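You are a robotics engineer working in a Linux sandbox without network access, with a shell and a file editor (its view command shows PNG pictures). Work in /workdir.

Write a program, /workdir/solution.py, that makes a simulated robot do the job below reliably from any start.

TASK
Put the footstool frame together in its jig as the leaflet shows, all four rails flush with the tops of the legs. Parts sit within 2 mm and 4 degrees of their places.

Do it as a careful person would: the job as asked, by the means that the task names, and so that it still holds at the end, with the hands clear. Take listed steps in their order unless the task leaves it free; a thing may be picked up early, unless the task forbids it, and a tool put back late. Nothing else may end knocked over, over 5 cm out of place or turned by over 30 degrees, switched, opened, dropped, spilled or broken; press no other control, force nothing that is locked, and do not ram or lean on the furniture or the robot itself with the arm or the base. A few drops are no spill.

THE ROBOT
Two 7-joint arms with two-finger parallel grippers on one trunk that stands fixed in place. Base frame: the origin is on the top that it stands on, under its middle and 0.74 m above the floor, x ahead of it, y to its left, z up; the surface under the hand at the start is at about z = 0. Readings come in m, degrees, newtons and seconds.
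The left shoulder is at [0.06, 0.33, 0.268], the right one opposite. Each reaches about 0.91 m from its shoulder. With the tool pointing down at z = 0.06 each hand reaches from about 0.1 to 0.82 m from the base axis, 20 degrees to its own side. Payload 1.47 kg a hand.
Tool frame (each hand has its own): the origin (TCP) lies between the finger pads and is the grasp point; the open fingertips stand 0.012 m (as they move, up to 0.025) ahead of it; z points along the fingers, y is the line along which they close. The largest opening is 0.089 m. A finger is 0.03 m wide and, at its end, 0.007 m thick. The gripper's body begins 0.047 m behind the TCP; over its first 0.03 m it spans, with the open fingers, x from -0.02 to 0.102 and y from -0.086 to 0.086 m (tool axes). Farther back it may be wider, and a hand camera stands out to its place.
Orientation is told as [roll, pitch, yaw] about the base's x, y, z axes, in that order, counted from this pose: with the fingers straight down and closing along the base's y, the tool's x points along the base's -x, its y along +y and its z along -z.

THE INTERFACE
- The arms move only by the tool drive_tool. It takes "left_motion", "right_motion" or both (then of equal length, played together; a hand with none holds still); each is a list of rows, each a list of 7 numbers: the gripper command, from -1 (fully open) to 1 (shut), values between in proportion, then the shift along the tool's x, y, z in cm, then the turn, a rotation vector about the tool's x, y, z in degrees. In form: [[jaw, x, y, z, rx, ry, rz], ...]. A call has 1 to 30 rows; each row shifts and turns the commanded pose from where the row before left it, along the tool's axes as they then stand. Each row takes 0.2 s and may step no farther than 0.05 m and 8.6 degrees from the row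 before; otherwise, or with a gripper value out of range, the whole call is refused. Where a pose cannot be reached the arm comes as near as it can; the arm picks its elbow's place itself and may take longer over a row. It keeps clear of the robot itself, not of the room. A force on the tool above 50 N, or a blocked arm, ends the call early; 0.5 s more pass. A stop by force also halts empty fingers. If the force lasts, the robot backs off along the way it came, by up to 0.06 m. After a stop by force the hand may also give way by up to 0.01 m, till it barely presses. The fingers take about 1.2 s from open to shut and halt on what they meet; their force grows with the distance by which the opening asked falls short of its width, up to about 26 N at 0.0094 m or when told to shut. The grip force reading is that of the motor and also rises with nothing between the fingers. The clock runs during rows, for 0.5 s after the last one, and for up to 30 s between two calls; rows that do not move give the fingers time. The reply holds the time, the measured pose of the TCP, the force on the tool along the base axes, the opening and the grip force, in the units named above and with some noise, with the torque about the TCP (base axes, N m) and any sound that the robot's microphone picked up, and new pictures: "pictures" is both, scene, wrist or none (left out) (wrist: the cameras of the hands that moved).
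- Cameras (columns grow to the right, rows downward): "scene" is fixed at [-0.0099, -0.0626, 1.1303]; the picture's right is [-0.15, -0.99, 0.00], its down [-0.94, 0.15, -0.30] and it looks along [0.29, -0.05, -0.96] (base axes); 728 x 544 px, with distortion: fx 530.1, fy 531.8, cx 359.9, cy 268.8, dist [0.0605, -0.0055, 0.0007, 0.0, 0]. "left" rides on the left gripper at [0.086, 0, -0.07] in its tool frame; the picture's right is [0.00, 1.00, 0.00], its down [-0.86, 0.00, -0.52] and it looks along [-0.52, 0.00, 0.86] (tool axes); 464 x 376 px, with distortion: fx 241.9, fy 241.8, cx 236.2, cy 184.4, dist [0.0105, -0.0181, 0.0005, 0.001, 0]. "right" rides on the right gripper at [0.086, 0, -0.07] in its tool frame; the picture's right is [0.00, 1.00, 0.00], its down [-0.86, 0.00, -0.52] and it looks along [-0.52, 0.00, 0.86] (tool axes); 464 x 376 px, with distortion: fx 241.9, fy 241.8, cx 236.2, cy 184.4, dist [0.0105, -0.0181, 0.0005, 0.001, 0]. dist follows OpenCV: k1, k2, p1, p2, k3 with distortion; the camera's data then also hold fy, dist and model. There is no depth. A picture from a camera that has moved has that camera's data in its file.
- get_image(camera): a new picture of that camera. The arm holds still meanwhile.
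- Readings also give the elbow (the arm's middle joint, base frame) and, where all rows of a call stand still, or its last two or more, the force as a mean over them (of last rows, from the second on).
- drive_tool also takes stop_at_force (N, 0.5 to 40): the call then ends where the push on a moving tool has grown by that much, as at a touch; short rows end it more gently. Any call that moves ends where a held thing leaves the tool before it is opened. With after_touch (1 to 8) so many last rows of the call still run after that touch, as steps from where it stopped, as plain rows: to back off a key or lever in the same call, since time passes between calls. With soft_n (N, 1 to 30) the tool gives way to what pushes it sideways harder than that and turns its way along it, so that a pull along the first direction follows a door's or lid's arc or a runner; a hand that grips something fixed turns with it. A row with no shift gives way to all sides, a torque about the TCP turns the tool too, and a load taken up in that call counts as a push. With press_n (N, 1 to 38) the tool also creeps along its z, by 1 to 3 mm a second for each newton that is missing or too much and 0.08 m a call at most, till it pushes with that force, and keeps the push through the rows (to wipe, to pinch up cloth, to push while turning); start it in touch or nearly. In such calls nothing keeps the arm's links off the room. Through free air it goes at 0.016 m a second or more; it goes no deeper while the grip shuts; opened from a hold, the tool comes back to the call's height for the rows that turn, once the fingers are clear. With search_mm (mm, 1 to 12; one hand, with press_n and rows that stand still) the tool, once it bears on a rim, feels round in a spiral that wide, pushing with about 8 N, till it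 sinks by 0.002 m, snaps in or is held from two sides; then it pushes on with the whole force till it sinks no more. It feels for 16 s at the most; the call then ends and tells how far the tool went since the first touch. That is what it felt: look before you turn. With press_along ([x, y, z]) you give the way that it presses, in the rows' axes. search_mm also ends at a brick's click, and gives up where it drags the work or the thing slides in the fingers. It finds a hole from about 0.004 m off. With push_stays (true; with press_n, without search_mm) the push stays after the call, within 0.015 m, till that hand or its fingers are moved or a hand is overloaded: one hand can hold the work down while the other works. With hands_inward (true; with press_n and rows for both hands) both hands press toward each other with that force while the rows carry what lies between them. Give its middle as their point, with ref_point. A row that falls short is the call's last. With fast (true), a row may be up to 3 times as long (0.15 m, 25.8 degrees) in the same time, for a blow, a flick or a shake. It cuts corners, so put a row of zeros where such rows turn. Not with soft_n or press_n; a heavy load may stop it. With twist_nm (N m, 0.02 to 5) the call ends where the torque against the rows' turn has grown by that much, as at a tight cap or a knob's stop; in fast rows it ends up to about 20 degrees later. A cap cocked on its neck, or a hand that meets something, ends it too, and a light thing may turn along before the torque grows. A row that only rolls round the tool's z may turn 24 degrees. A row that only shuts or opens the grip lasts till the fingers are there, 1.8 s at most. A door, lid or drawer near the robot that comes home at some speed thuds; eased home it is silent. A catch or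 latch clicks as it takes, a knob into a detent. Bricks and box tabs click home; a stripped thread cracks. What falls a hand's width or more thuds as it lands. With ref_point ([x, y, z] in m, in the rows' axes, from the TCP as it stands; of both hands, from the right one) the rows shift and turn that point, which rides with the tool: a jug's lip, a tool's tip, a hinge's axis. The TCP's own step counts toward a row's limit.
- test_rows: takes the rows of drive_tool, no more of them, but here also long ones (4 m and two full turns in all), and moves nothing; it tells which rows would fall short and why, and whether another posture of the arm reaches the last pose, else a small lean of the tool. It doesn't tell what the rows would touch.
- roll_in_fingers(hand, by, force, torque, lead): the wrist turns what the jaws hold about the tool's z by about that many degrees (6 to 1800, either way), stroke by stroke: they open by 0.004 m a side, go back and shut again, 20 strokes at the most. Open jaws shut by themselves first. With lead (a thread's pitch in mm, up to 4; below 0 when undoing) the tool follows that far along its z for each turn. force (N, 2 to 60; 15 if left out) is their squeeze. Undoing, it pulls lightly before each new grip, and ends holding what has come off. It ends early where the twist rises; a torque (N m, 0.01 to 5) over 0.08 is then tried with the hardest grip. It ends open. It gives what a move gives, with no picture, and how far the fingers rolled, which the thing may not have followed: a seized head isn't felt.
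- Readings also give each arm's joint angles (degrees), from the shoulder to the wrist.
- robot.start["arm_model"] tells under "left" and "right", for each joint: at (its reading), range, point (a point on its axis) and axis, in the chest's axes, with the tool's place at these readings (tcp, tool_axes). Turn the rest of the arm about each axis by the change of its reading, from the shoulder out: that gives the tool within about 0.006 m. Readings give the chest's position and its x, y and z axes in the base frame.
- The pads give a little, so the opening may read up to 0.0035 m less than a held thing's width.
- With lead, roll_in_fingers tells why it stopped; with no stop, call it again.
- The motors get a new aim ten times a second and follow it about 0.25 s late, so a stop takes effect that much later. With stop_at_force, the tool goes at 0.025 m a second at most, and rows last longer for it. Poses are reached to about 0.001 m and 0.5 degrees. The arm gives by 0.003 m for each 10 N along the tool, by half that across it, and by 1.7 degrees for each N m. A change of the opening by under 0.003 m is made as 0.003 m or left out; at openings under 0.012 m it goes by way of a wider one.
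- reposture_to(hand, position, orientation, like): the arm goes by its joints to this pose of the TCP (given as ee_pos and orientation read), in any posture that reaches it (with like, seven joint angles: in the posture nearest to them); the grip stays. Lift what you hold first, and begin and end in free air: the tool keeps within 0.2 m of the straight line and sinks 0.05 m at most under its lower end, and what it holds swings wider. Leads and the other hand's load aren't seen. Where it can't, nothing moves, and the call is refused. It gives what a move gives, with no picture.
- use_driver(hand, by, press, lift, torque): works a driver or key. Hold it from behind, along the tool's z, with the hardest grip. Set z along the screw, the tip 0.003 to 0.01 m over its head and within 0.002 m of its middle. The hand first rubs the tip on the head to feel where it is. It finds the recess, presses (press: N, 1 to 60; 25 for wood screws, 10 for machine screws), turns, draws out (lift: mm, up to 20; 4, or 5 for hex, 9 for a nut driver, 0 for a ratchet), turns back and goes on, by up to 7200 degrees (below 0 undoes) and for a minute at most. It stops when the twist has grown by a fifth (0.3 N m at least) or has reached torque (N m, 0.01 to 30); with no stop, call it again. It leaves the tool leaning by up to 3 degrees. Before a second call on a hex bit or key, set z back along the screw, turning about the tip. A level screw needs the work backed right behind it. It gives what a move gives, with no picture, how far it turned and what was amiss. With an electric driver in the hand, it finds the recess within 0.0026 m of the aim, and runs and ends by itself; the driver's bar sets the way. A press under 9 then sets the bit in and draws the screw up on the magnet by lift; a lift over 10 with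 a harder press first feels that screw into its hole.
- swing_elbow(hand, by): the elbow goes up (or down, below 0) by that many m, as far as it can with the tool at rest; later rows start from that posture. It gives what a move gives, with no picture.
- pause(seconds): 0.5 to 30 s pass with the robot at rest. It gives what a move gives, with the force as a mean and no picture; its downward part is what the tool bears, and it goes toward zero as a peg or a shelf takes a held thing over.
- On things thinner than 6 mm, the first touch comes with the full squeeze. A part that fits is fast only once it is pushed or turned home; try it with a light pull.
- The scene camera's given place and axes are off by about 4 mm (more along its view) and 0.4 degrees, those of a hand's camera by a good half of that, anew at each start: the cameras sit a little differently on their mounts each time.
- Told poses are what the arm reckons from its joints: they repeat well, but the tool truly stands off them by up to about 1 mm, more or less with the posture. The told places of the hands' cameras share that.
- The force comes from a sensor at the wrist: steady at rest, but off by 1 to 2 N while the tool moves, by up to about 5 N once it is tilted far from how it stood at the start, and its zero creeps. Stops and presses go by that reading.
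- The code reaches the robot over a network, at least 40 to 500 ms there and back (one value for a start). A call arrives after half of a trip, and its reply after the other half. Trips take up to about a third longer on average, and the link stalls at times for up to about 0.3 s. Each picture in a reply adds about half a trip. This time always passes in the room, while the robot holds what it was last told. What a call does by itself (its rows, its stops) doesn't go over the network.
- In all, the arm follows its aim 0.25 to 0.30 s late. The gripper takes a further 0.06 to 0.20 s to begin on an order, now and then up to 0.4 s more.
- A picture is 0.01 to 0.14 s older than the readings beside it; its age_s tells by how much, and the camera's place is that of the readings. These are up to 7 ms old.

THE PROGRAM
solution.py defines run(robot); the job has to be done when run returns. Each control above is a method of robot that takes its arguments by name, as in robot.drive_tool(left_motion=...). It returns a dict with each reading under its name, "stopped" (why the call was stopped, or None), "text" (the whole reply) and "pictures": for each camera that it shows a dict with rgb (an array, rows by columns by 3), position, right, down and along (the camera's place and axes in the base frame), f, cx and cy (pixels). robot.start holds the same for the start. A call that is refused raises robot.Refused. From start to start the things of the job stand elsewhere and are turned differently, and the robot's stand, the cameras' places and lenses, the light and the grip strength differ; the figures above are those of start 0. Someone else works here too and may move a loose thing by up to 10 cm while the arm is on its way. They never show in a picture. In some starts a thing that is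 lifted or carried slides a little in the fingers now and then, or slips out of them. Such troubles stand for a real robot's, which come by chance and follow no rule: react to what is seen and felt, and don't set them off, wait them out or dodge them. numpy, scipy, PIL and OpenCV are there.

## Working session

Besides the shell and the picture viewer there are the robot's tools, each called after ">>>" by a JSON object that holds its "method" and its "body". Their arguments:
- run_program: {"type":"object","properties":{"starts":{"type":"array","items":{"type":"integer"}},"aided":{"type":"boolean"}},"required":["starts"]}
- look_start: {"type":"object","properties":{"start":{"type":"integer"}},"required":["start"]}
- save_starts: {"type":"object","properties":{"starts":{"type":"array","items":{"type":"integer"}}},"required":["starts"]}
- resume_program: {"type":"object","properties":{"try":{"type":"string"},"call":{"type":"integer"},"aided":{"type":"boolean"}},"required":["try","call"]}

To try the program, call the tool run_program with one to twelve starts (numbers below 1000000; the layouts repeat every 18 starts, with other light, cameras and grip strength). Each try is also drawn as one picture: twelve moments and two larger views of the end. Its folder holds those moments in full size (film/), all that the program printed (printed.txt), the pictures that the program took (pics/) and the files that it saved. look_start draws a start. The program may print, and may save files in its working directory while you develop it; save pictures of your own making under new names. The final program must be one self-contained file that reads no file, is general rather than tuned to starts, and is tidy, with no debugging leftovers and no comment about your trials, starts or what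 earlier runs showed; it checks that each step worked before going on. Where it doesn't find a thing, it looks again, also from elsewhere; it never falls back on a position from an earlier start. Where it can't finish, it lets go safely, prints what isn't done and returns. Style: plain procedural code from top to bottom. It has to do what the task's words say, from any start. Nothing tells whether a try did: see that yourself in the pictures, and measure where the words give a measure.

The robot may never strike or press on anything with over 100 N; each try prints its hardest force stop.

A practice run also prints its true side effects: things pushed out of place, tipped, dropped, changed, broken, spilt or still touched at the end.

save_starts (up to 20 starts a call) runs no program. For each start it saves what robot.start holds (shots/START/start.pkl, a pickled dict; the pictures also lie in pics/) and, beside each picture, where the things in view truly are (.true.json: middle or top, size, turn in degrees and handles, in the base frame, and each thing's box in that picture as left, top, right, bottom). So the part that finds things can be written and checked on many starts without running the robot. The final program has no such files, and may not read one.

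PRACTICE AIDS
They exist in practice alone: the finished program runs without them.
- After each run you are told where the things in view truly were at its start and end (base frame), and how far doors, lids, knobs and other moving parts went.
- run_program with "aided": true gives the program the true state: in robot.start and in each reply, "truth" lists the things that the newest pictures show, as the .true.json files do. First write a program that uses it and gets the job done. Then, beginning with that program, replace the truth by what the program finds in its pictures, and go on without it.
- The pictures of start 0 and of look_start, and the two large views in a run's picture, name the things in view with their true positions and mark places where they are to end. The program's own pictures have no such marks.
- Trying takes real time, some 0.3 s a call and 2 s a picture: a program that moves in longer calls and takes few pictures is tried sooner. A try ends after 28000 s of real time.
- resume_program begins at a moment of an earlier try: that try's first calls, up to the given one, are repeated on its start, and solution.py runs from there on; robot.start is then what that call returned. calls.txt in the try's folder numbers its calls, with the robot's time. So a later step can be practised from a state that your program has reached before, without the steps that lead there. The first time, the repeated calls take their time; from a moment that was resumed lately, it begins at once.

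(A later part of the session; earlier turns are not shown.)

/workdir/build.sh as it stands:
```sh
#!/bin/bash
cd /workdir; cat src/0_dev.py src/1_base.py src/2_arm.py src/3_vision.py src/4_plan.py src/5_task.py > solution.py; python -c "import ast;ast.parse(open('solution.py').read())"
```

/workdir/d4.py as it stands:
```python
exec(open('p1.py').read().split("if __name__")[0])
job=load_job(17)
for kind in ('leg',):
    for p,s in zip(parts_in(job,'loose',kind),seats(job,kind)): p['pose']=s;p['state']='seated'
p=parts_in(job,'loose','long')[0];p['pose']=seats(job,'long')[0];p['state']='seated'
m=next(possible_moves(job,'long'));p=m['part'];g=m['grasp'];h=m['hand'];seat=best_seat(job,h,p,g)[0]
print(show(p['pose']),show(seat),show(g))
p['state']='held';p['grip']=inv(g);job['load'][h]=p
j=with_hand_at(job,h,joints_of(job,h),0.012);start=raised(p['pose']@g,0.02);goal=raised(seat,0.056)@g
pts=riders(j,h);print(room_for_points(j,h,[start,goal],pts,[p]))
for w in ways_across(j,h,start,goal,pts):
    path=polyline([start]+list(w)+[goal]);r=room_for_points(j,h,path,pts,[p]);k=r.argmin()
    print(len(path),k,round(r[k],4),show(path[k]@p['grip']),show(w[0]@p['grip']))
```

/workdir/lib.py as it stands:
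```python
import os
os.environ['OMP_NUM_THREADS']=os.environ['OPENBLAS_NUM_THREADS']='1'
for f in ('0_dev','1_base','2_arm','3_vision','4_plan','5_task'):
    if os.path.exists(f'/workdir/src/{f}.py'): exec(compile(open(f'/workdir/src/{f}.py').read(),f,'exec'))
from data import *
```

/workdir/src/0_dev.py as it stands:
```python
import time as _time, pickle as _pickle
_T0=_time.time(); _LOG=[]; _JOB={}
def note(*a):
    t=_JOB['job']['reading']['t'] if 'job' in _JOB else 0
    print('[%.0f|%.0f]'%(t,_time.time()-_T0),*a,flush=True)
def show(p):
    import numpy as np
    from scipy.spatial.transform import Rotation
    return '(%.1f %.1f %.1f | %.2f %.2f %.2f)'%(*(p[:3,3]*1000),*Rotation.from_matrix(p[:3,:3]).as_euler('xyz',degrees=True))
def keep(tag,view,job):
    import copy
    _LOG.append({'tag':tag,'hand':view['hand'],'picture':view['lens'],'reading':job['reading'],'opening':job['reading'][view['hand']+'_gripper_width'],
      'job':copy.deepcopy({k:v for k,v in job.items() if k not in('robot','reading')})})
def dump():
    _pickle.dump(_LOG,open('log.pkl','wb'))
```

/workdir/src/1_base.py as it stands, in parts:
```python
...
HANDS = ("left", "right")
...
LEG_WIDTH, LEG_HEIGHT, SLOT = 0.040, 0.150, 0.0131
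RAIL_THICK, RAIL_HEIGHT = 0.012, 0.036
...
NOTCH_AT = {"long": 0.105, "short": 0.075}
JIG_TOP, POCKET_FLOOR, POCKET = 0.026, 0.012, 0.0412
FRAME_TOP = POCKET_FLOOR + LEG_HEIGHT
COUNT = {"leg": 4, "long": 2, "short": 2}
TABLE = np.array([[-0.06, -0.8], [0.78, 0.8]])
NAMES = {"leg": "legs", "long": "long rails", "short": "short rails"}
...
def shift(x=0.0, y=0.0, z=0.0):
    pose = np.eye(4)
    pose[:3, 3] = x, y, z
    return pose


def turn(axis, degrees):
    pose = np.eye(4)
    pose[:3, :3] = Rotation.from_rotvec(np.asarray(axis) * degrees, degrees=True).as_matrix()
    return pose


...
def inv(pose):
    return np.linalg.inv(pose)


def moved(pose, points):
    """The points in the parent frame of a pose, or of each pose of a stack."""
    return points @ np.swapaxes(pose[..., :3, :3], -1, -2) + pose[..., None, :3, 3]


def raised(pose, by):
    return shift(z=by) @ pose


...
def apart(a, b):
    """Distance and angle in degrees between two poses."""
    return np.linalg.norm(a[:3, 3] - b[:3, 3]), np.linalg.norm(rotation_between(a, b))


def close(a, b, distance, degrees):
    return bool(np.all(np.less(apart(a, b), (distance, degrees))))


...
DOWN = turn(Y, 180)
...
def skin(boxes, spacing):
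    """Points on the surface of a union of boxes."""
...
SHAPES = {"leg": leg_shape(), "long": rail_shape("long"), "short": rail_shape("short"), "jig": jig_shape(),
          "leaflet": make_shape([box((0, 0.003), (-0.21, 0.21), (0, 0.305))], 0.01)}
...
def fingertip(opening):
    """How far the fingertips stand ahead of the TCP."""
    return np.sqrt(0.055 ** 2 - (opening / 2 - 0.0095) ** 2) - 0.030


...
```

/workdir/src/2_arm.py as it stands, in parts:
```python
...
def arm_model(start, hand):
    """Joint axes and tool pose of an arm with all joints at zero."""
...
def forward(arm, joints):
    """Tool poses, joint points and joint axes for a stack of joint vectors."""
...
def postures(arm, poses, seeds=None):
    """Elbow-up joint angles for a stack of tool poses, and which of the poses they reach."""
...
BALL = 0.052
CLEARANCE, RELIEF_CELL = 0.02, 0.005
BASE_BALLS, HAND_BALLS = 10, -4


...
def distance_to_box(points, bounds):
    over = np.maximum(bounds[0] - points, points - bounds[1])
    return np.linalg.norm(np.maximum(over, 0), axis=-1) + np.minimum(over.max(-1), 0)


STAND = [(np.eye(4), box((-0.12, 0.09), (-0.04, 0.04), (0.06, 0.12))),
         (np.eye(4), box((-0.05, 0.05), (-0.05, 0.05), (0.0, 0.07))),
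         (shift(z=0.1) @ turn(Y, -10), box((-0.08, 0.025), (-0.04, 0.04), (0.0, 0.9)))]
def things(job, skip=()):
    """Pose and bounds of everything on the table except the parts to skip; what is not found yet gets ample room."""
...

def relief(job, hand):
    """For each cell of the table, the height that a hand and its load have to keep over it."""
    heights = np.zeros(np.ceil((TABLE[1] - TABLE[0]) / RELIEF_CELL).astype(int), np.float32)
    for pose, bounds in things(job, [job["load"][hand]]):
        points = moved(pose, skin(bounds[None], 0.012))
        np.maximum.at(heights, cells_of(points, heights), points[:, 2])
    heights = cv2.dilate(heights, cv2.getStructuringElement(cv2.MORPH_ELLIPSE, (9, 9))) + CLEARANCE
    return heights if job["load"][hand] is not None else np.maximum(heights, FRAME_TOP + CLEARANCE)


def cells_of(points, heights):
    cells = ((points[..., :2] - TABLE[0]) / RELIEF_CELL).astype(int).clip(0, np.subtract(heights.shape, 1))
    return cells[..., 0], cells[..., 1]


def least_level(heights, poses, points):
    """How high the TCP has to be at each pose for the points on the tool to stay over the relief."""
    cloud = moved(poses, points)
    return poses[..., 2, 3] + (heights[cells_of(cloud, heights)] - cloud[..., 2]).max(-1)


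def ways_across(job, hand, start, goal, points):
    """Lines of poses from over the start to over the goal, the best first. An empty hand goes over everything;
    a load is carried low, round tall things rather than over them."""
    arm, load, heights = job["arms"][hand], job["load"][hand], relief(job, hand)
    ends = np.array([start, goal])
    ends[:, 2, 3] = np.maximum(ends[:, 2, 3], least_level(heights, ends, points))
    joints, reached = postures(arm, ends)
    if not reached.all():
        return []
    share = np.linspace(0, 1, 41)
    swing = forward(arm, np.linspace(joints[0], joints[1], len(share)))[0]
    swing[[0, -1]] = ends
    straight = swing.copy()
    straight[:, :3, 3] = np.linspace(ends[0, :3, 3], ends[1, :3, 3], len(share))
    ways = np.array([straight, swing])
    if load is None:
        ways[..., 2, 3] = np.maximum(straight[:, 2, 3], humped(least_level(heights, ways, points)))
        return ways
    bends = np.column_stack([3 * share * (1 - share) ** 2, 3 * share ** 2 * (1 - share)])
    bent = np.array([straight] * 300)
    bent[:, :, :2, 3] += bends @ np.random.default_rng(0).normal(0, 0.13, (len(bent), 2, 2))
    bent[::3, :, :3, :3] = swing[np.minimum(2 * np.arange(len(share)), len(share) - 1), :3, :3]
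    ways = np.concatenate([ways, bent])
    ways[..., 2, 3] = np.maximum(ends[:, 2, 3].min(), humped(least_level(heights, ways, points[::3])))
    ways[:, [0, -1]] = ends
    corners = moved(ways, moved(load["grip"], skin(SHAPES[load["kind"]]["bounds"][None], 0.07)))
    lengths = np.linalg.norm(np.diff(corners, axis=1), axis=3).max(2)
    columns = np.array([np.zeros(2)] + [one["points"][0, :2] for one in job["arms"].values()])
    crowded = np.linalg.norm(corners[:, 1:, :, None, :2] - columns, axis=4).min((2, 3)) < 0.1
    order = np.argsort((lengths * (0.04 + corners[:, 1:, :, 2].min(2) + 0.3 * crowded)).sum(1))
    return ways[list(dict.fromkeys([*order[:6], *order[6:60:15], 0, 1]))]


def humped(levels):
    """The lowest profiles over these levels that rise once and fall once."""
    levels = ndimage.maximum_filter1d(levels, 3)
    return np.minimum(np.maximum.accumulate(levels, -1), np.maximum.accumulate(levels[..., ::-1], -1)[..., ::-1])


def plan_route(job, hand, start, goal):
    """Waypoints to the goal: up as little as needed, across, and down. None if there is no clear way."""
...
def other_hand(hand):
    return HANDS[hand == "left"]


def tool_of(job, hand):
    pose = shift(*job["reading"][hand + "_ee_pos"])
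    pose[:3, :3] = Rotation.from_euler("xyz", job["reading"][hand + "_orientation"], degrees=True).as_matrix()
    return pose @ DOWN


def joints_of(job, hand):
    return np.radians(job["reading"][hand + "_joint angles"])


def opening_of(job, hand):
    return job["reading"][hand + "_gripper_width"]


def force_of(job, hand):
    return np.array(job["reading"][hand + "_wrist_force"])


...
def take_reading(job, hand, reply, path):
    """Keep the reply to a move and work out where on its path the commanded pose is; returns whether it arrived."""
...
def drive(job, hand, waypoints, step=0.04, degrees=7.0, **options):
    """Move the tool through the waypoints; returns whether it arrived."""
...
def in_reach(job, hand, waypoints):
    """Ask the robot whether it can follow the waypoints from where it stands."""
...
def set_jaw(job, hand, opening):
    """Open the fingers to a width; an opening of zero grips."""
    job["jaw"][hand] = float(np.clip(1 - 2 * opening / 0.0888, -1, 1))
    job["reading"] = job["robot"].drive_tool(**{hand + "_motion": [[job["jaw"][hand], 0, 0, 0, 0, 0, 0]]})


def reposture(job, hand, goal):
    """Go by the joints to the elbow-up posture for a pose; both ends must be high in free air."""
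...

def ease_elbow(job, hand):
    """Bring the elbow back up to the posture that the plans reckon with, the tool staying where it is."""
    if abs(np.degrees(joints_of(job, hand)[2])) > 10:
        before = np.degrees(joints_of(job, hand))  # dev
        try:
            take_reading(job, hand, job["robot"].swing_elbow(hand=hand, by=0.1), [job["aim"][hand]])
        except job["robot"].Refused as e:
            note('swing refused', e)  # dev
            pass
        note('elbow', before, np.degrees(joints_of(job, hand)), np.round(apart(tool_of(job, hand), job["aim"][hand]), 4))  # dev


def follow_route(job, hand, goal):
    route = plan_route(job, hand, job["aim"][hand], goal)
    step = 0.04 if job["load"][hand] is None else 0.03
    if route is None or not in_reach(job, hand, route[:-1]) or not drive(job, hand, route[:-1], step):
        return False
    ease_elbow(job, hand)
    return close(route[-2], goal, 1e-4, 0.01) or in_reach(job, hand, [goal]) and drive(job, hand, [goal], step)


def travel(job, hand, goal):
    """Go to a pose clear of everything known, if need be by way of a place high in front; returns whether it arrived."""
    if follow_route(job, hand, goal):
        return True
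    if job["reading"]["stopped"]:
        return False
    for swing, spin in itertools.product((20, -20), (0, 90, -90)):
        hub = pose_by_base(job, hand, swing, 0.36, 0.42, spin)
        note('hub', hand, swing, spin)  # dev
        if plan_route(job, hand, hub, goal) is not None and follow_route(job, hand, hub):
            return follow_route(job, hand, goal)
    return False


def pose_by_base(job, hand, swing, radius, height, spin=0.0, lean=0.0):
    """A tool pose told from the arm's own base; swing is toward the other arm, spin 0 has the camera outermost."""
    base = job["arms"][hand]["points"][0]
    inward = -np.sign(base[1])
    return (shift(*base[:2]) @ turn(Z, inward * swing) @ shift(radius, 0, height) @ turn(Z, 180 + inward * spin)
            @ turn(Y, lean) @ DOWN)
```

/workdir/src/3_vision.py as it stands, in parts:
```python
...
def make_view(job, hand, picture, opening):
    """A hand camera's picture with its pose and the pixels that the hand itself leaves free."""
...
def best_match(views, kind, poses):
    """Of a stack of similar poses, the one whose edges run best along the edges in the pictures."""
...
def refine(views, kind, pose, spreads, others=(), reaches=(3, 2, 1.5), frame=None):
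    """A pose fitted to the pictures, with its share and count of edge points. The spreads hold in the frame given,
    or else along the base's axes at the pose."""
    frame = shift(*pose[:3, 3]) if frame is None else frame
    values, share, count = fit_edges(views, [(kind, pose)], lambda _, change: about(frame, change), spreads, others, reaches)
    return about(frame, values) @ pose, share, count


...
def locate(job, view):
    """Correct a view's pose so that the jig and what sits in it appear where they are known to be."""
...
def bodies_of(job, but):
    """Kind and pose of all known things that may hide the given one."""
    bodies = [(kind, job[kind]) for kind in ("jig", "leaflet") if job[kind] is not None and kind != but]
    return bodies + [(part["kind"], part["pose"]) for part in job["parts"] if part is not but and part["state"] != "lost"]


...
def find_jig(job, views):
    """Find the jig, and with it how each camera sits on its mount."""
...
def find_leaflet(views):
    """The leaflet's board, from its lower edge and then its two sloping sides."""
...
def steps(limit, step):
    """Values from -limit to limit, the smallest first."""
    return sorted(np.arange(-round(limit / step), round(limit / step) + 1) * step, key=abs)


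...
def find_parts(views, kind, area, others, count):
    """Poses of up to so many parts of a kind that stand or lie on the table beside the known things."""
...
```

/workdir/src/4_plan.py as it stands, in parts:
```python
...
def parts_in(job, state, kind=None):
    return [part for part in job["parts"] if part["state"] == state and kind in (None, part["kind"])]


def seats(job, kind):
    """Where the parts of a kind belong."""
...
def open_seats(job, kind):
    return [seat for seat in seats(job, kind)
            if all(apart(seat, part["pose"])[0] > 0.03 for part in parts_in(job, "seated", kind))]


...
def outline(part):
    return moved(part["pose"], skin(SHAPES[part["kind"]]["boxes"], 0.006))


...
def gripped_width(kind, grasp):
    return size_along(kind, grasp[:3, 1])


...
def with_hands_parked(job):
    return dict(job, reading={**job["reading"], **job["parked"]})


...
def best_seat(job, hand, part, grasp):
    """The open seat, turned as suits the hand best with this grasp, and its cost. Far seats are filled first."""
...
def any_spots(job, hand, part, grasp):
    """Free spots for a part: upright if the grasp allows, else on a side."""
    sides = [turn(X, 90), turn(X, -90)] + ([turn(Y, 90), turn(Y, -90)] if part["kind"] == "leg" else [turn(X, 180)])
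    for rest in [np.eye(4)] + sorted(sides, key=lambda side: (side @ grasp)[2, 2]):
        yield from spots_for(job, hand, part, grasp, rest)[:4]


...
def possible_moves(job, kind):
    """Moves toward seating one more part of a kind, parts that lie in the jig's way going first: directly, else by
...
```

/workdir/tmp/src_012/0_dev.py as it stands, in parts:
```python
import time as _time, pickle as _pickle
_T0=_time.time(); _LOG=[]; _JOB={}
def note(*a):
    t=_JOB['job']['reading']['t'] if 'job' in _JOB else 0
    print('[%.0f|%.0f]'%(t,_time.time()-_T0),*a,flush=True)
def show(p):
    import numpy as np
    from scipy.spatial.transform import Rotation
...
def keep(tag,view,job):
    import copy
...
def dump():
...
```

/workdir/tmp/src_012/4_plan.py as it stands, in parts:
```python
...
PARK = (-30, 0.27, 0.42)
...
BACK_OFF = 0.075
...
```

```bash
cd /workdir && python - <<'EOF'
s=open('src/2_arm.py').read()
a=s.index('def ways_across(');b=s.index('def humped')
new='''def ways_across(job, hand, start, goal, points):
    """Lines of poses from over the start to over the goal, the best first. An empty hand goes over everything;
    a load is carried low and level, round tall things rather than over them."""
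    arm, load, heights = job["arms"][hand], job["load"][hand], relief(job, hand)
    ends = np.array([start, goal])
    ends[:, 2, 3] = np.maximum(ends[:, 2, 3], least_level(heights, ends, points))
    joints, reached = postures(arm, ends)
    if not reached.all():
        return []
    swing = forward(arm, np.linspace(joints[0], joints[1], len(SHARES)))[0]
    swing[[0, -1]] = ends
    straight = swing.copy()
    straight[:, :3, 3] = np.linspace(ends[0, :3, 3], ends[1, :3, 3], len(SHARES))
    ways = np.array([straight, swing])
    if load is None:
        ways[..., 2, 3] = np.maximum(straight[:, 2, 3], humped(least_level(heights, ways, points)))
        return ways
    ways = np.concatenate([ways, bent_ways(straight)])
    ways[..., 2, 3] = np.maximum(ends[:, 2, 3].min(), humped(least_level(heights, ways, points[::3])))
    ways[:, [0, -1]] = ends
    cloud = moved(ways, moved(load["grip"], skin(SHAPES[load["kind"]]["bounds"][None], 0.05)))
    lengths = np.linalg.norm(np.diff(cloud, axis=1), axis=3).max(2)
    gaps = [distance_to_box(moved(inv(pose), cloud), bounds) for pose, bounds in STAND]
    gaps += [np.linalg.norm(cloud[..., :2] - one["points"][0, :2], axis=3) - 0.075 for one in job["arms"].values()]
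    crowding = np.maximum(0, 0.02 - np.min(gaps, axis=(0, 3))).sum(1)
    order = np.argsort((lengths * (0.04 + cloud[:, 1:, :, 2].min(2))).sum(1) + crowding)
    return ways[list(dict.fromkeys([*order[:6], *order[6:60:15], 0, 1]))]


def bent_ways(way):
    """Variants of a way that bend aside and do their turn, about the vertical, early, late or throughout."""
    turns = Rotation.from_matrix(way[:, :3, :3])
    yaw = (turns[1:] * turns[:-1].inv()).as_rotvec()[:, 2].sum()
    whole = (turns[-1] * turns[0].inv()).as_quat()
    yaw += (2 * np.arctan2(whole[2], whole[3]) - yaw + np.pi) % (2 * np.pi) - np.pi
    tilt = (Rotation.from_rotvec(-yaw * Z) * turns[-1] * turns[0].inv()).as_rotvec()
    bends = np.column_stack([3 * SHARES * (1 - SHARES) ** 2, 3 * SHARES ** 2 * (1 - SHARES)])
    ways = np.array([way] * 400)
    ways[:, :, :2, 3] += bends @ np.random.default_rng(0).normal(0, 0.13, (len(ways), 2, 2))
    for k, (begin, end) in enumerate(((0, 1), (0, 0.5), (0.2, 0.7), (0.5, 1))):
        done = np.clip((SHARES[:, None] - begin) / (end - begin), 0, 1)
        ways[k::4, :, :3, :3] = (Rotation.from_rotvec(done * yaw * Z) * Rotation.from_rotvec(done * tilt) * turns[0]).as_matrix()
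    return ways


'''
s=s[:a]+new+s[b:]
s=s.replace('''CLEARANCE, RELIEF_CELL = 0.02, 0.005
''','''CLEARANCE, RELIEF_CELL = 0.02, 0.005
SHARES = np.linspace(0, 1, 41)
''')
open('src/2_arm.py','w').write(s)
EOF
python d4.py; timeout 560 python p1.py 17 1 2
```

```text
(104.3 -104.9 17.5 | 0.00 0.00 96.43) (255.9 -49.8 144.1 | 0.01 -0.00 -90.00) (-40.0 0.0 15.9 | 180.00 -15.00 180.00)
[0.004 0.02 ]
70 1 0.004 (104.3 -104.9 38.0 | 0.00 0.00 96.43) (104.3 -104.9 38.0 | 0.00 0.00 96.43)
75 1 0.004 (104.3 -104.9 38.0 | 0.00 0.00 96.43) (104.3 -104.9 38.0 | 0.00 0.00 96.43)
74 1 0.004 (104.3 -104.9 38.0 | 0.00 0.00 96.43) (104.3 -104.9 38.0 | 0.00 0.00 96.43)
71 1 0.004 (104.3 -104.9 38.0 | 0.00 0.00 96.43) (104.3 -104.9 38.0 | 0.00 0.00 96.43)
74 1 0.004 (104.3 -104.9 38.0 | 0.00 0.00 96.43) (104.3 -104.9 38.0 | 0.00 0.00 96.43)
75 8 -0.0045 (137.8 -34.1 38.0 | 0.00 0.00 96.43) (104.3 -104.9 38.0 | 0.00 0.00 96.43)
71 1 0.004 (104.3 -104.9 38.0 | 0.00 0.00 96.43) (104.3 -104.9 38.0 | 0.00 0.00 96.43)
73 1 0.004 (104.3 -104.9 38.0 | 0.00 0.00 96.43) (104.3 -104.9 38.0 | 0.00 0.00 96.43)
72 1 0.004 (104.3 -104.9 38.0 | 0.00 0.00 96.43) (104.3 -104.9 38.0 | 0.00 0.00 96.43)
73 1 0.004 (104.3 -104.9 38.0 | 0.00 0.00 96.43) (104.3 -104.9 38.0 | 0.00 0.00 96.43)
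52 9 -0.0294 (109.1 -88.0 83.5 | 6.47 -7.13 125.15) (104.3 -104.9 38.0 | 0.00 0.00 96.43)
52 8 -0.0298 (99.8 -78.8 57.4 | 6.47 -7.13 125.15) (104.3 -104.9 38.0 | 0.00 0.00 96.43)
17:
   7s leg(0.27,0.17) r4/60 ->(0.41,-0.15)[len40 hi0 max5 n10 1s]
   5s leg(0.46,0.24) l4/60 ->(0.26,-0.15)[len48 hi0 max5 n7 1s]
   3s leg(0.30,0.30) l5/60 ->(0.41,0.06)[len32 hi0 max5 n9 1s]
   1s leg(0.21,0.33) l8/60p15 ->(0.26,0.06)[len39 hi0 max5 n9 1s]
   2s long(0.28,-0.30) r7/32p15 ->(0.41,-0.05)[len58 hi39 max18 n17 1s]
   1s long(0.10,-0.10) r13/32p15 ->(0.26,-0.05)[len72 hi62 max18 n14 1s]
   1s short(0.43,-0.44) r6/32 ->(0.33,0.06)[len66 hi43 max18 n13 1s]
   6s short(0.16,-0.43) r6/56p30PASS(280.0 -420.0 150.0 | -45.00 0.00 0.00)(-58.0 -25.6 0.0 | 90.00 0.00 150.00)(28.0 -0.0 12.9 | 180.00 0.00 -0.00)[len72 hi6 max13 n11 1s] ->(0.33,-0.15)[len33 hi33 max18 n10 1s] 36s
1:
   7s leg(0.34,0.22) l5/60 ->(0.26,-0.11)[len62 hi20 max17 n5 1s]
   4s leg(0.35,0.29) l4/60 ->(0.41,-0.11)[len57 hi0 max5 n8 1s]
   2s leg(0.24,0.26) l6/60p15 ->(0.41,0.10)[len28 hi0 max5 n7 1s]
   1s leg(0.17,0.30) l11/60p15 ->(0.26,0.10)[len32 hi0 max5 n9 1s]
   2s long(0.47,-0.28) r7/32 ->(0.26,-0.00)[len72 hi36 max18 n17 1s]
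   1s long(0.29,-0.18) r10/23 ->(0.41,-0.00)[len43 hi36 max18 n8 1s]
   2s short(0.29,-0.34) r7/32p15 ->(0.33,0.10)[len61 hi42 max18 n10 1s]
   1s short(0.20,-0.46) r12/32p15 ->(0.33,-0.11)[len54 hi22 max18 n13 1s] 28s
2:
   8s leg(0.25,0.07) r4/60 ->(0.40,-0.25)[len40 hi0 max5 n10 1s]
   5s leg(0.15,-0.08) l4/60 ->(0.25,-0.25)[len26 hi0 max5 n8 1s]
   3s leg(0.45,0.19) l5/60 ->(0.40,-0.04)[len36 hi0 max5 n8 1s]
   1s leg(0.09,0.08) l8/60 ->(0.25,-0.04)[len54 hi0 max5 n11 1s]
   2s long(0.34,-0.41) r7/32 ->(0.25,-0.15)[len60 hi38 max18 n21 1s]
   1s long(0.33,-0.34) r9/23 ->(0.40,-0.15)[len46 hi40 max18 n10 1s]
   1s short(0.36,-0.47) r5/32 ->(0.33,-0.04)[len60 hi42 max18 n13 1s]
   1s short(0.35,-0.64) r10/32 ->(0.33,-0.25)[len58 hi19 max18 n14 1s] 30s
```

```bash
cd /workdir && python - <<'EOF'
s=open('src/2_arm.py').read()
a=s.index('def relief(');b=s.index('def ways_across')
new='''def relief(job, hand):
    """For each cell of the table, the height that a hand and its load have to keep over it: with a narrow berth
    round things, and with a wide one."""
    heights = np.zeros(np.ceil((TABLE[1] - TABLE[0]) / RELIEF_CELL).astype(int), np.float32)
    for pose, bounds in things(job, [job["load"][hand]]):
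        points = moved(pose, skin(bounds[None], 0.008))
        np.maximum.at(heights, cells_of(points, heights), points[:, 2])
    heights = [cv2.dilate(heights, cv2.getStructuringElement(cv2.MORPH_ELLIPSE, (size, size))) for size in (3, 9)]
    return np.maximum(heights, FRAME_TOP if job["load"][hand] is None else 0) + CLEARANCE


def cells_of(points, heights):
    cells = ((points[..., :2] - TABLE[0]) / RELIEF_CELL).astype(int).clip(0, np.subtract(heights.shape[-2:], 1))
    return cells[..., 0], cells[..., 1]


def least_level(heights, ways, points):
    """How high the TCP has to be along ways for the points on the tool to stay over the relief. Near the ends of
    a way the narrow berth will do."""
    cloud, places = moved(ways, points), ways[..., :2, 3]
    wide = np.minimum(*(np.linalg.norm(places - places[..., [k], :], axis=-1) for k in (0, -1))) > 0.04
    return ways[..., 2, 3] + (heights[(wide[..., None].astype(int), *cells_of(cloud, heights))] - cloud[..., 2]).max(-1)


'''
s=s[:a]+new+s[b:]
a=s.index('def ease_elbow(');b=s.index('def travel(')
new='''def ease_elbow(job, hand):
    """Bring the elbow back up to the posture that the plans reckon with, the tool staying where it is."""
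    if abs(np.degrees(joints_of(job, hand)[2])) > 15:
        before = np.degrees(joints_of(job, hand))  # dev
        try:
            take_reading(job, hand, job["robot"].swing_elbow(hand=hand, by=0.1), [job["aim"][hand]])
        except job["robot"].Refused:
            pass
        note('elbow', before, np.degrees(joints_of(job, hand)), np.round(apart(tool_of(job, hand), job["aim"][hand]), 4))  # dev


def follow_route(job, hand, goal):
    route = plan_route(job, hand, job["aim"][hand], goal)
    step = 0.04 if job["load"][hand] is None else 0.025
    if route is None: note('no route', hand, show(job["aim"][hand]), show(goal))  # dev
    if route is None or not in_reach(job, hand, route[:-1]) or not drive(job, hand, route[:-1], step):
        return False
    ease_elbow(job, hand)
    return close(route[-2], goal, 1e-4, 0.01) or in_reach(job, hand, [goal]) and drive(job, hand, [goal], step)


'''
s=s[:a]+new+s[b:]
open('src/2_arm.py','w').write(s)
EOF
cat > src/5_task.py <<'EOF'


# ---------------------------------------------------------------- looking

OPEN = 0.0888
SURVEY = [(-40, 0.30, 0.42, 0, 15), (0, 0.36, 0.42, 0, 15), (35, 0.36, 0.42, 0, 15), (72, 0.30, 0.42, 0, 15),
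          (50, 0.34, 0.40, 110, 5), (-20, 0.36, 0.40, -80, 5)]
SECOND_SURVEY = [(-70, 0.30, 0.36, 0, 10), (-30, 0.42, 0.36, 0, 20), (15, 0.46, 0.38, 0, 20), (50, 0.46, 0.36, 0, 10),
                 (60, 0.32, 0.34, 60, 0), (10, 0.26, 0.34, -60, 0)]


def look(job, hand, tag=''):
    job["reading"] = job["robot"].pause(seconds=0.5)
    view = make_view(job, hand, job["robot"].get_image(camera=hand)["pictures"][hand], opening_of(job, hand))
    view["reading"] = tool_of(job, hand)
    keep(tag, view, job)  # dev
    return view


def commanded(view, tool):
    """The pose to ask for so that the tool comes to a pose found in this view."""
    return view["reading"] @ inv(view["tool"]) @ tool


def park(job, hand):
    """Take an empty hand out of the way, and bring its arm back to the usual posture."""
    goal = pose_by_base(job, hand, *PARK)
    if not close(job["aim"][hand], goal, 0.01, 3) and not travel(job, hand, goal):
        return False
    if np.abs(np.degrees(joints_of(job, hand)) - job["parked"][hand + "_joint angles"]).max() > 12:
        note('reposture', hand, np.degrees(joints_of(job, hand)))  # dev
        reposture(job, hand, goal)
    return True


def tour(job, stations):
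    """Views from both hands at the given stations."""
    views = []
    for hand in HANDS:
        park(job, other_hand(hand))
        set_jaw(job, hand, OPEN)
        for station in stations:
            if follow_route(job, hand, pose_by_base(job, hand, *station)):
                views.append(look(job, hand, 'tour'))
        park(job, hand)
    return views


def remeasure(job, views, part):
    """Fit a seated part anew; returns the share of its edges found."""
    spreads = (0.0007, 0.0007, 0.0003 * len(views) ** 0.5, 0.15, 0.15, 1 if part["kind"] == "leg" else 0.4)
    pose, share, count = refine(views, part["kind"], part["pose"], spreads, bodies_of(job, part), (2, 1.5))
    note('remeasure', part["kind"], show(inv(job["jig"]) @ pose), round(share, 2), count)  # dev
    if share > 0.45 and count > 40:
        part["pose"] = pose
    return share


def is_home(job, part):
    """Whether a part sits in a seat and flush, with nothing missing beneath it. A long rail's notches have to be
    true enough to take the short rails."""
    kind, pose = part["kind"], part["pose"]
    off = inv(min(seats(job, kind), key=lambda seat: apart(seat, pose)[0])) @ pose
    proud = moved(off, SHAPES[kind]["points"])[:, 2].max() - SHAPES[kind]["bounds"][1, 2]
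    beneath = list(COUNT)[:list(COUNT).index(kind)]
    return (np.abs(off[:2, 3]).max() < 0.002 and proud < 0.0018 and not any(open_seats(job, other) for other in beneath)
            and not (kind == "long" and job["strict"] and abs(off[0, 3]) > 0.0008))


def take_stock(job, views):
    """Work out from the views what sits in the jig and where the other parts are."""
    job["parts"] = parts_in(job, "seated")
    job["parts"] = [part for part in job["parts"] if remeasure(job, views, part) > 0.55]
    for kind in COUNT:
        for seat in open_seats(job, kind):
            part = {"kind": kind, "pose": seat, "state": "seated"}
            if remeasure(job, views, part) > 0.65:
                job["parts"].append(part)
    job["strict"] = job["strict"] and not parts_in(job, "seated", "short")
    for kind in COUNT:
        for part in parts_in(job, "seated", kind):
            part["state"] = "seated" if is_home(job, part) else "loose"
    find_parts(job, views)


def survey(job):
    """Find everything afresh, looking from more places if something is missing."""
    views = []
    for stations in (SURVEY, SECOND_SURVEY):
        views += tour(job, stations)
        if job["jig"] is None:
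            find_jig(job, views)
        if job["jig"] is None:
            continue
        if job["leaflet"] is None:
            job["leaflet"] = find_leaflet(views)
        take_stock(job, views)
        if len(job["parts"]) == sum(COUNT.values()):
            return


def recheck(job, view, part):
    """Fit a loose part anew in a close view; it counts as lost if it is no longer there."""
    pose, share, count = refine([view], part["kind"], part["pose"], (0.003, 0.003, 0.0005, 0.15, 0.15, 2),
                                bodies_of(job, part), (5, 3, 2, 1.5))
    note('recheck', part["kind"], show(inv(part["pose"]) @ pose), round(share, 2), count)  # dev
    if count > 30 and share > 0.45:
        part["pose"] = pose
        return True
    if count > 60 and share < 0.25:
        part["state"] = "lost"
    return False


# ---------------------------------------------------------------- taking and letting go

def holds(job, hand):
    return abs(opening_of(job, hand) + 0.001 - job["load"][hand]["width"]) < 0.004


def measure_grip(view, part, spreads, reaches=(3, 2, 1.5), start=None):
    """A held part's pose in the tool frame, and the share of its edges found there."""
    pose = view["tool"] @ (part["grip"] if start is None else start)
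    pose, share, count = refine([view], part["kind"], pose, spreads, reaches=reaches, frame=view["tool"])
    return inv(view["tool"]) @ pose, share * (count > 15)


def follow_grip(view, part):
    """Keep track of a held part that may have slid in the fingers; returns whether it was seen."""
    grip, share = measure_grip(view, part, (0.003, 0.0003, 0.003, 0.1, 2, 0.15))
    slides = np.array([view["tool"] @ shift(x, 0, z) @ turn(Y, pitch) @ part["grip"] for x in steps(0.012, 0.0015)
                       for z in steps(0.016, 0.002) for pitch in steps(8, 1)])
    start = inv(view["tool"]) @ best_match([view], part["kind"], slides)
    slid, slid_share = measure_grip(view, part, (0.003, 0.0003, 0.003, 0.1, 2, 0.15), start=start)
    note('grip', show(grip @ inv(part["grip"])), round(share, 2), 'slid', show(slid @ inv(part["grip"])), round(slid_share, 2))  # dev
    if slid_share > share + 0.05:
        grip, share = slid, slid_share
    if close(inv(grip), inv(part["grip"]), 0.001, 0.7):
        grip, share = measure_grip(view, part, (0.0005, 0.0003, 0.0002, 0.1, 0.15, 0.15), (2, 1.5))
    if share > 0.4:
        part["grip"], part["pose"] = grip, view["tool"] @ grip
    note('   grip now', show(grip), round(share, 2))  # dev
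    return share > 0.4


def back_away(job, hand):
    drive(job, hand, [job["aim"][hand] @ shift(z=-0.01)], step=0.005)
    drive(job, hand, [job["aim"][hand] @ shift(z=0.01 - BACK_OFF)], step=0.02)


def let_go(job, hand, opening):
    """Open the fingers and draw them off the part."""
    part, job["load"][hand] = job["load"][hand], None
    set_jaw(job, hand, part["width"] + 0.006)
    if opening > part["width"] + 0.009:
        set_jaw(job, hand, opening)
    back_away(job, hand)


def close_on(job, hand, part, grasp, loose):
    """Grip a part that lies between the fingers and see how it sits; returns whether it is held. A part that lay
    loose on something uneven, or hung in the air, may have turned to suit the fingers."""
    set_jaw(job, hand, 0)
    part["grip"], part["width"] = inv(grasp), gripped_width(part["kind"], grasp)
    job["load"][hand] = part
    view = look(job, hand, 'gripped')
    start = inv(view["tool"]) @ part["pose"]
    start[1, 3] = part["grip"][1, 3]
    spreads = (0.002, 0.001, 0.001, 0.3, 0.7, 0.5) if loose else (0.002, 0.001, 0.0005, 0.2, 0.2, 0.5)
    part["grip"], share = measure_grip(view, part, spreads, (5, 3, 2, 1.5), start)
    note('gripped', opening_of(job, hand), job["reading"][hand + "_grip_force"], show(part["grip"]), round(share, 2), force_of(job, hand))  # dev
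    return holds(job, hand)


def take(job, move):
    """Pick up a part; returns whether it is in the hand."""
    hand, part, grasp = move["hand"], move["part"], move["grasp"]
    set_jaw(job, hand, move["opening"])
    if not travel(job, hand, part["pose"] @ grasp @ shift(z=-BACK_OFF)) or not in_reach(job, hand, [part["pose"] @ grasp]):
        return False
    view = look(job, hand, 'above')
    near = [other for other in parts_in(job, "loose") if other is not part and apart(other["pose"], part["pose"])[0] < 0.2]
    for other in near:
        recheck(job, view, other)
    if not recheck(job, view, part) or any(other["state"] == "lost" for other in near):
        part["state"] = "lost"
        return False
    goal, underside = commanded(view, part["pose"] @ grasp), outline(part)[:, 2]
    drive(job, hand, [goal @ shift(z=-BACK_OFF)])
    if drive(job, hand, [goal], step=0.005, stop_at_force=6) and recheck(job, look(job, hand, 'around'), part):
        if close_on(job, hand, part, grasp, np.abs(part["pose"][2, :3]).max() < 0.9997 or underside.min() > 0.003):
            part["state"] = "held"
            return drive(job, hand, [raised(job["aim"][hand], 0.015 + min(0.03, underside.min()))], step=0.005) and holds(job, hand)
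        job["load"][hand] = None
        set_jaw(job, hand, move["opening"])
    part["state"] = "lost"
    back_away(job, hand)
    return False


def lower(job, hand, level, step, force):
    """Go straight down to a height of the TCP, or until the push has grown by a force; returns what is left to go."""
    aim = job["aim"][hand]
    if aim[2, 3] > level:
        drive(job, hand, [raised(aim, level - aim[2, 3])], step=step, stop_at_force=force)
    note('lower', round((aim[2, 3] - level) * 1000, 1), '->', round((tool_of(job, hand)[2, 3] - level) * 1000, 1), force_of(job, hand), job["reading"][hand + "_wrist_torque"])  # dev
    return tool_of(job, hand)[2, 3] - level


def lower_to_rest(job, hand, level, force):
    """Go down until the load rests on something; returns how far above the expected height that is."""
    if lower(job, hand, level + 0.003, 0.002, force) > 0.002:
        return lower(job, hand, level - 0.003, 0.0007, 3) - 0.003
    return lower(job, hand, level - 0.004, 0.0007, 4) - 0.004


def stand_down(job, hand, spot, opening):
    """Put the held part on a spot of the table; returns whether it rests there."""
    part = job["load"][hand]
    if not travel(job, hand, raised(spot, 0.03) @ inv(part["grip"])) or not holds(job, hand):
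        return False
    view = look(job, hand, 'spot')
    follow_grip(view, part)
    goal = commanded(view, spot @ inv(part["grip"]))
    if not drive(job, hand, [raised(goal, 0.02)], step=0.01, degrees=3) or not holds(job, hand):
        return False
    lower_to_rest(job, hand, goal[2, 3], 5)
    part["pose"], part["state"] = spot, "loose"
    let_go(job, hand, opening)
    return recheck(job, look(job, hand, 'stood'), part)


def pass_over(job, giver, pose, grasp):
    """Pass the held part, brought to a pose in the air, to the other hand; returns whether that one has it now."""
    part, taker = job["load"][giver], other_hand(giver)
    if not travel(job, giver, pose @ inv(part["grip"])) or not holds(job, giver):
        return False
    if not follow_grip(look(job, giver, 'offer'), part):
        return False
    offered = dict(part, state="loose")
    job["parts"].append(offered)
    set_jaw(job, taker, gripped_width(part["kind"], grasp) + 0.025)
    ready = travel(job, taker, part["pose"] @ grasp @ shift(z=-BACK_OFF))
    job["parts"].pop()
    if not ready:
        return False
    for back in (0.04, 0.0, 0.0):
        view = look(job, taker, 'meet')
        pose, share, count = refine([view], part["kind"], part["pose"], (0.002, 0.002, 0.002, 1, 1, 1), reaches=(6, 4, 2, 1.5))
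        note('meet', show(inv(part["pose"]) @ pose), share, count)  # dev
        part["pose"] = pose
        if share < 0.4 or not holds(job, giver) \
                or not drive(job, taker, [commanded(view, pose @ grasp @ shift(z=-back))], step=0.005, stop_at_force=5):
            back_away(job, taker)
            return False
    if not close_on(job, taker, part, grasp, True):
        let_go(job, taker, OPEN)
        part.update(offered, state="held")
        return False
    job["load"][giver] = offered
    let_go(job, giver, offered["width"] + 0.02)
    return park(job, giver) and holds(job, taker)


def empty_hand(job, hand):
    """Put what a hand still holds on a free spot of the table, or else gently down where it is."""
    part = job["load"][hand]
    if holds(job, hand):
        drive(job, hand, [raised(job["aim"][hand], 0.04)], step=0.005, stop_at_force=10)
        park(job, other_hand(hand))
        follow_grip(look(job, hand, 'empty'), part)
        for spot in itertools.islice(any_spots(with_hands_parked(job), hand, part, inv(part["grip"])), 8):
            if not holds(job, hand):
                break
            stand_down(job, hand, spot, part["width"] + 0.02)
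            if job["load"][hand] is None:
                return
    if holds(job, hand):
        lower(job, hand, 0.0, 0.005, 4)
        let_go(job, hand, part["width"] + 0.01)
    else:
        note('DROPPED', hand, part["kind"], show(tool_of(job, hand)))  # dev
        job["load"][hand] = None
        drive(job, hand, [raised(job["aim"][hand], 0.06)], step=0.02)
    part["state"] = "lost"


# ---------------------------------------------------------------- seating

RIM = {"leg": JIG_TOP - POCKET_FLOOR, "long": RAIL_HEIGHT, "short": RAIL_HEIGHT}


def fitted_seat(job, kind, seat, notches=0.25):
    """A seat moved to suit the parts that are in the jig; a short rail goes by the legs' slots and, with the given
    weight, by the long rails' notches."""
    if kind == "leg":
        return seat
    slots = [moved(part["pose"], [[0, 0, LEG_HEIGHT / 2 - RAIL_HEIGHT / 2]])[0] for part in parts_in(job, "seated", "leg")]
    crossings = [notch for part in parts_in(job, "seated", "long")
                 for notch in moved(part["pose"], np.outer([-1, 1], NOTCH_AT["long"] * X))]
    joints = []
    for end in moved(seat, np.outer([-1, 1], NOTCH_AT[kind] * X)):
        nearest = [min(points, key=lambda point: np.linalg.norm(point - end)) for points in (slots, crossings) if points]
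        joints.append(nearest[0] if kind == "long" else np.average(nearest, axis=0, weights=(1 - notches, notches)))
    way = joints[1] - joints[0]
    return shift(*np.mean(joints, axis=0)[:2], seat[2, 3]) @ turn(Z, np.degrees(np.arctan2(way[1], way[0])))


def sight_seat(job, hand):
    """A view placed against the jig, with the held part and the parts close below measured in it."""
    part, view = job["load"][hand], look(job, hand, 'seat')
    if not holds(job, hand) or not follow_grip(view, part):
        return None
    locate(job, view)
    part["pose"] = view["tool"] @ part["grip"]
    for other in parts_in(job, "seated"):
        if part["kind"] != "leg" and apart(other["pose"], view["camera"])[0] < 0.23:
            remeasure(job, [view], other)
    return view


def pass_rim(job, hand, seat):
    """Ease the held part past the rim of its seat, looking again and aiming a little differently each time that it
    is held up. Returns the last view, or None if it does not go in."""
    part = job["load"][hand]
    kind = part["kind"]
    for attempt in range(8):
        view = sight_seat(job, hand)
        if view is None:
            return None
        aside = 0.00035 * np.sqrt(attempt) * np.exp(2.4j * attempt)
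        target = fitted_seat(job, kind, seat)
        hover = commanded(view, raised(target, RIM[kind] + 0.003) @ shift(aside.real, aside.imag) @ inv(part["grip"]))
        drive(job, hand, [raised(hover, 0.008)], step=0.01, degrees=3)
        drive(job, hand, [hover], step=0.003, stop_at_force=4)
        free = force_of(job, hand)[2]
        def err(): return show(inv(target) @ view["tool"] @ inv(view["reading"]) @ tool_of(job, hand) @ part["grip"])  # dev
        before = err(), job["reading"][hand + "_wrist_torque"]  # dev
        left = lower(job, hand, hover[2, 3] - 0.011, 0.001, 6)
        note('TAP', kind, attempt, *before, err(), job["reading"]["stopped"] is not None, round(force_of(job, hand)[2] - free, 1), job["reading"][hand + "_wrist_torque"])  # dev
        if not holds(job, hand):
            return None
        if left < 0.0015 and not job["reading"]["stopped"] and force_of(job, hand)[2] - free < 2.5:
            return view
        drive(job, hand, [raised(job["aim"][hand], hover[2, 3] + 0.012 - job["aim"][hand][2, 3])], step=0.004)
    return None


def line_up(job, hand, seat, height):
    """Slide a rail that is in the legs' slots until its notches stand true; returns the last view."""
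    part = job["load"][hand]
    for attempt in range(5):
        view = sight_seat(job, hand)
        if view is None:
            return None
        target = raised(fitted_seat(job, part["kind"], seat, 0.75), height)
        off = inv(target) @ part["pose"]
        note('line up', show(off), force_of(job, hand))  # dev
        if abs(off[0, 3]) < 0.0003 and abs(off[2, 0]) < 0.015 or attempt == 4:
            return view
        drive(job, hand, [commanded(view, target @ inv(part["grip"]))], step=0.002, degrees=1, stop_at_force=6)


def confirm_seat(job, hand, part):
    """Look at a part that was just put in, and at its neighbours; returns whether it is seen in its seat."""
    set_jaw(job, hand, OPEN)
    view = look(job, hand, 'seated')
    locate(job, view)
    for other in parts_in(job, "seated"):
        if other is not part and apart(other["pose"], part["pose"])[0] < 0.14:
            remeasure(job, [view], other)
    return remeasure(job, [view], part) > 0.55


def press_home(job, hand, part):
    """Press a rail down with the shut fingers, just inside each of its two joints."""
    set_jaw(job, hand, 0)
    ends = np.array([-1, 1]) * (NOTCH_AT[part["kind"]] - 0.04) * np.sign(part["pose"][:3, 0] @ -job["aim"][hand][:3, 0])
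    facing = turn(Z, 0 if part["pose"][:3, 0] @ job["aim"][hand][:3, 0] < 0 else 180) @ DOWN
    for end in (*ends[::-1], ends[1]):
        touch = part["pose"] @ shift(end, 0, RAIL_HEIGHT / 2 + fingertip(0)) @ facing
        if drive(job, hand, [raised(touch, 0.045)], step=0.02, degrees=5):
            lower(job, hand, touch[2, 3] - 0.006, 0.003, 16)
        drive(job, hand, [raised(touch, 0.045)], step=0.01)


def seat_load(job, hand):
    """Put the held part into a seat and let go; returns whether it is in."""
    part = job["load"][hand]
    kind = part["kind"]
    seat, cost = best_seat(with_hands_parked(job), hand, part, inv(part["grip"]))
    if not np.isfinite(cost) or not travel(job, hand, raised(seat, RIM[kind] + CLEARANCE) @ inv(part["grip"])):
        return False
    view = pass_rim(job, hand, seat)
    if view is not None and kind != "leg":
        height = 0.005 + (kind == "short") * RAIL_HEIGHT / 2
        lower(job, hand, commanded(view, raised(seat, height) @ inv(part["grip"]))[2, 3], 0.002, 8)
        view = line_up(job, hand, seat, height)
    if view is None:
        return False
    target = fitted_seat(job, kind, seat, 0.75)
    proud = lower_to_rest(job, hand, commanded(view, target @ inv(part["grip"]))[2, 3], 9)
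    note('PROUD', kind, round(proud * 1000, 1))  # dev
    part["pose"], part["state"] = target, "seated"
    let_go(job, hand, part["width"] + 0.02)
    if proud < 0.002 and confirm_seat(job, hand, part):
        return True
    if kind != "leg":
        press_home(job, hand, part)
    job["strict"] = kind == "short"
    return confirm_seat(job, hand, part) and proud < 0.002


# ---------------------------------------------------------------- the job

def carry_out(job, move):
    hand = move["hand"]
    note('MOVE', hand, move["part"]["kind"], show(move["part"]["pose"]), show(move["grasp"]), round(move["cost"], 1), move["opening"], list(move)[5:])  # dev
    if not park(job, other_hand(hand)) or not take(job, move):
        return False
    if "spot" in move:
        return stand_down(job, hand, move["spot"], move["opening"])
    if "meeting" in move:
        if not pass_over(job, hand, *move["meeting"]):
            return False
        hand = other_hand(hand)
    return seat_load(job, hand)


def same_move(a, b):
    return a["hand"] == b["hand"] and close(a["part"]["pose"] @ a["grasp"], b["part"]["pose"] @ b["grasp"], 0.008, 6)


def assemble(job):
    """Seat the parts in the leaflet's order. After a setback, and at the end, everything is looked at afresh."""
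    failed, surveyed = [], True
    for _ in range(45):
        if _time.time() - _T0 > _CAP: return note('CAP')  # dev
        kind = next((kind for kind in COUNT if open_seats(job, kind)), None)
        moves = possible_moves(job, kind) if kind else ()
        move = next((move for move in moves if not any(same_move(move, other) for other in failed)), None)
        if move is None and surveyed:
            return
        if move is not None:
            before, surveyed = dict(move["part"]), False
            if carry_out(job, move):
                continue
            note('FAILED')  # dev
            if "grip" not in move["part"] or move["part"]["grip"] is before.get("grip"):
                failed.append(dict(move, part=before))
                if move["part"]["state"] == before["state"] and not job["reading"]["stopped"]:
                    continue
            for hand in HANDS:
                if job["load"][hand] is not None:
                    empty_hand(job, hand)
        survey(job)
        surveyed = True


def run(robot):
    job = {"robot": robot, "reading": robot.start, "arms": {hand: arm_model(robot.start, hand) for hand in HANDS},
           "jig": None, "leaflet": None, "parts": [], "load": dict.fromkeys(HANDS), "jaw": dict.fromkeys(HANDS, -1.0),
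           "camera_error": dict.fromkeys(HANDS, np.eye(4)), "strict": False}
    job["aim"] = {hand: tool_of(job, hand) for hand in HANDS}
    job["parked"] = {hand + "_joint angles": np.degrees(postures(job["arms"][hand], [pose_by_base(job, hand, *PARK)])[0][0])
                     for hand in HANDS}
    _JOB['job'] = job  # dev
    try:  # dev
        work(job)
    finally:  # dev
        dump()  # dev


def work(job):
    for hand in HANDS:
        drive(job, hand, [raised(job["aim"][hand], PARK[2] - job["aim"][hand][2, 3])])
    for hand in HANDS:
        reposture(job, hand, pose_by_base(job, hand, *PARK))
    survey(job)
    if job["jig"] is None:
        print("Not done: the jig was not found.")
        return
    assemble(job)
    for hand in HANDS:
        park(job, hand)
    missing = [f"{len(open_seats(job, kind))} {NAMES[kind]}" for kind in COUNT if open_seats(job, kind)]
    print("Not done, still to be seated: " + ", ".join(missing) if missing else "The frame is together in its jig.")
EOF
echo "_CAP=2000" >> src/0_dev.py; timeout 560 python p1.py 1
```

```text
1:
   6s leg(0.34,0.22) l5/60 ->(0.26,-0.11)[len39 hi0 max5 n7 1s]
   5s leg(0.35,0.29) l4/60 ->(0.41,-0.11)[len57 hi0 max5 n8 1s]
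   1s leg(0.24,0.26) l6/60p15 ->(0.41,0.10)[len28 hi0 max5 n7 1s]
   0s leg(0.17,0.30) l11/60p15 ->(0.26,0.10)[len32 hi0 max5 n9 1s]
   3s long(0.47,-0.28) r7/32 ->(0.26,-0.00)[len72 hi36 max18 n17 1s]
   1s long(0.29,-0.18) r10/23 ->(0.41,-0.00)[len47 hi37 max18 n10 1s]
   2s short(0.29,-0.34) r7/32p15 ->(0.33,0.10)[len61 hi42 max18 n10 1s]
   1s short(0.20,-0.46) r12/32p15 ->(0.33,-0.11)[len54 hi22 max18 n13 1s] 27s
```

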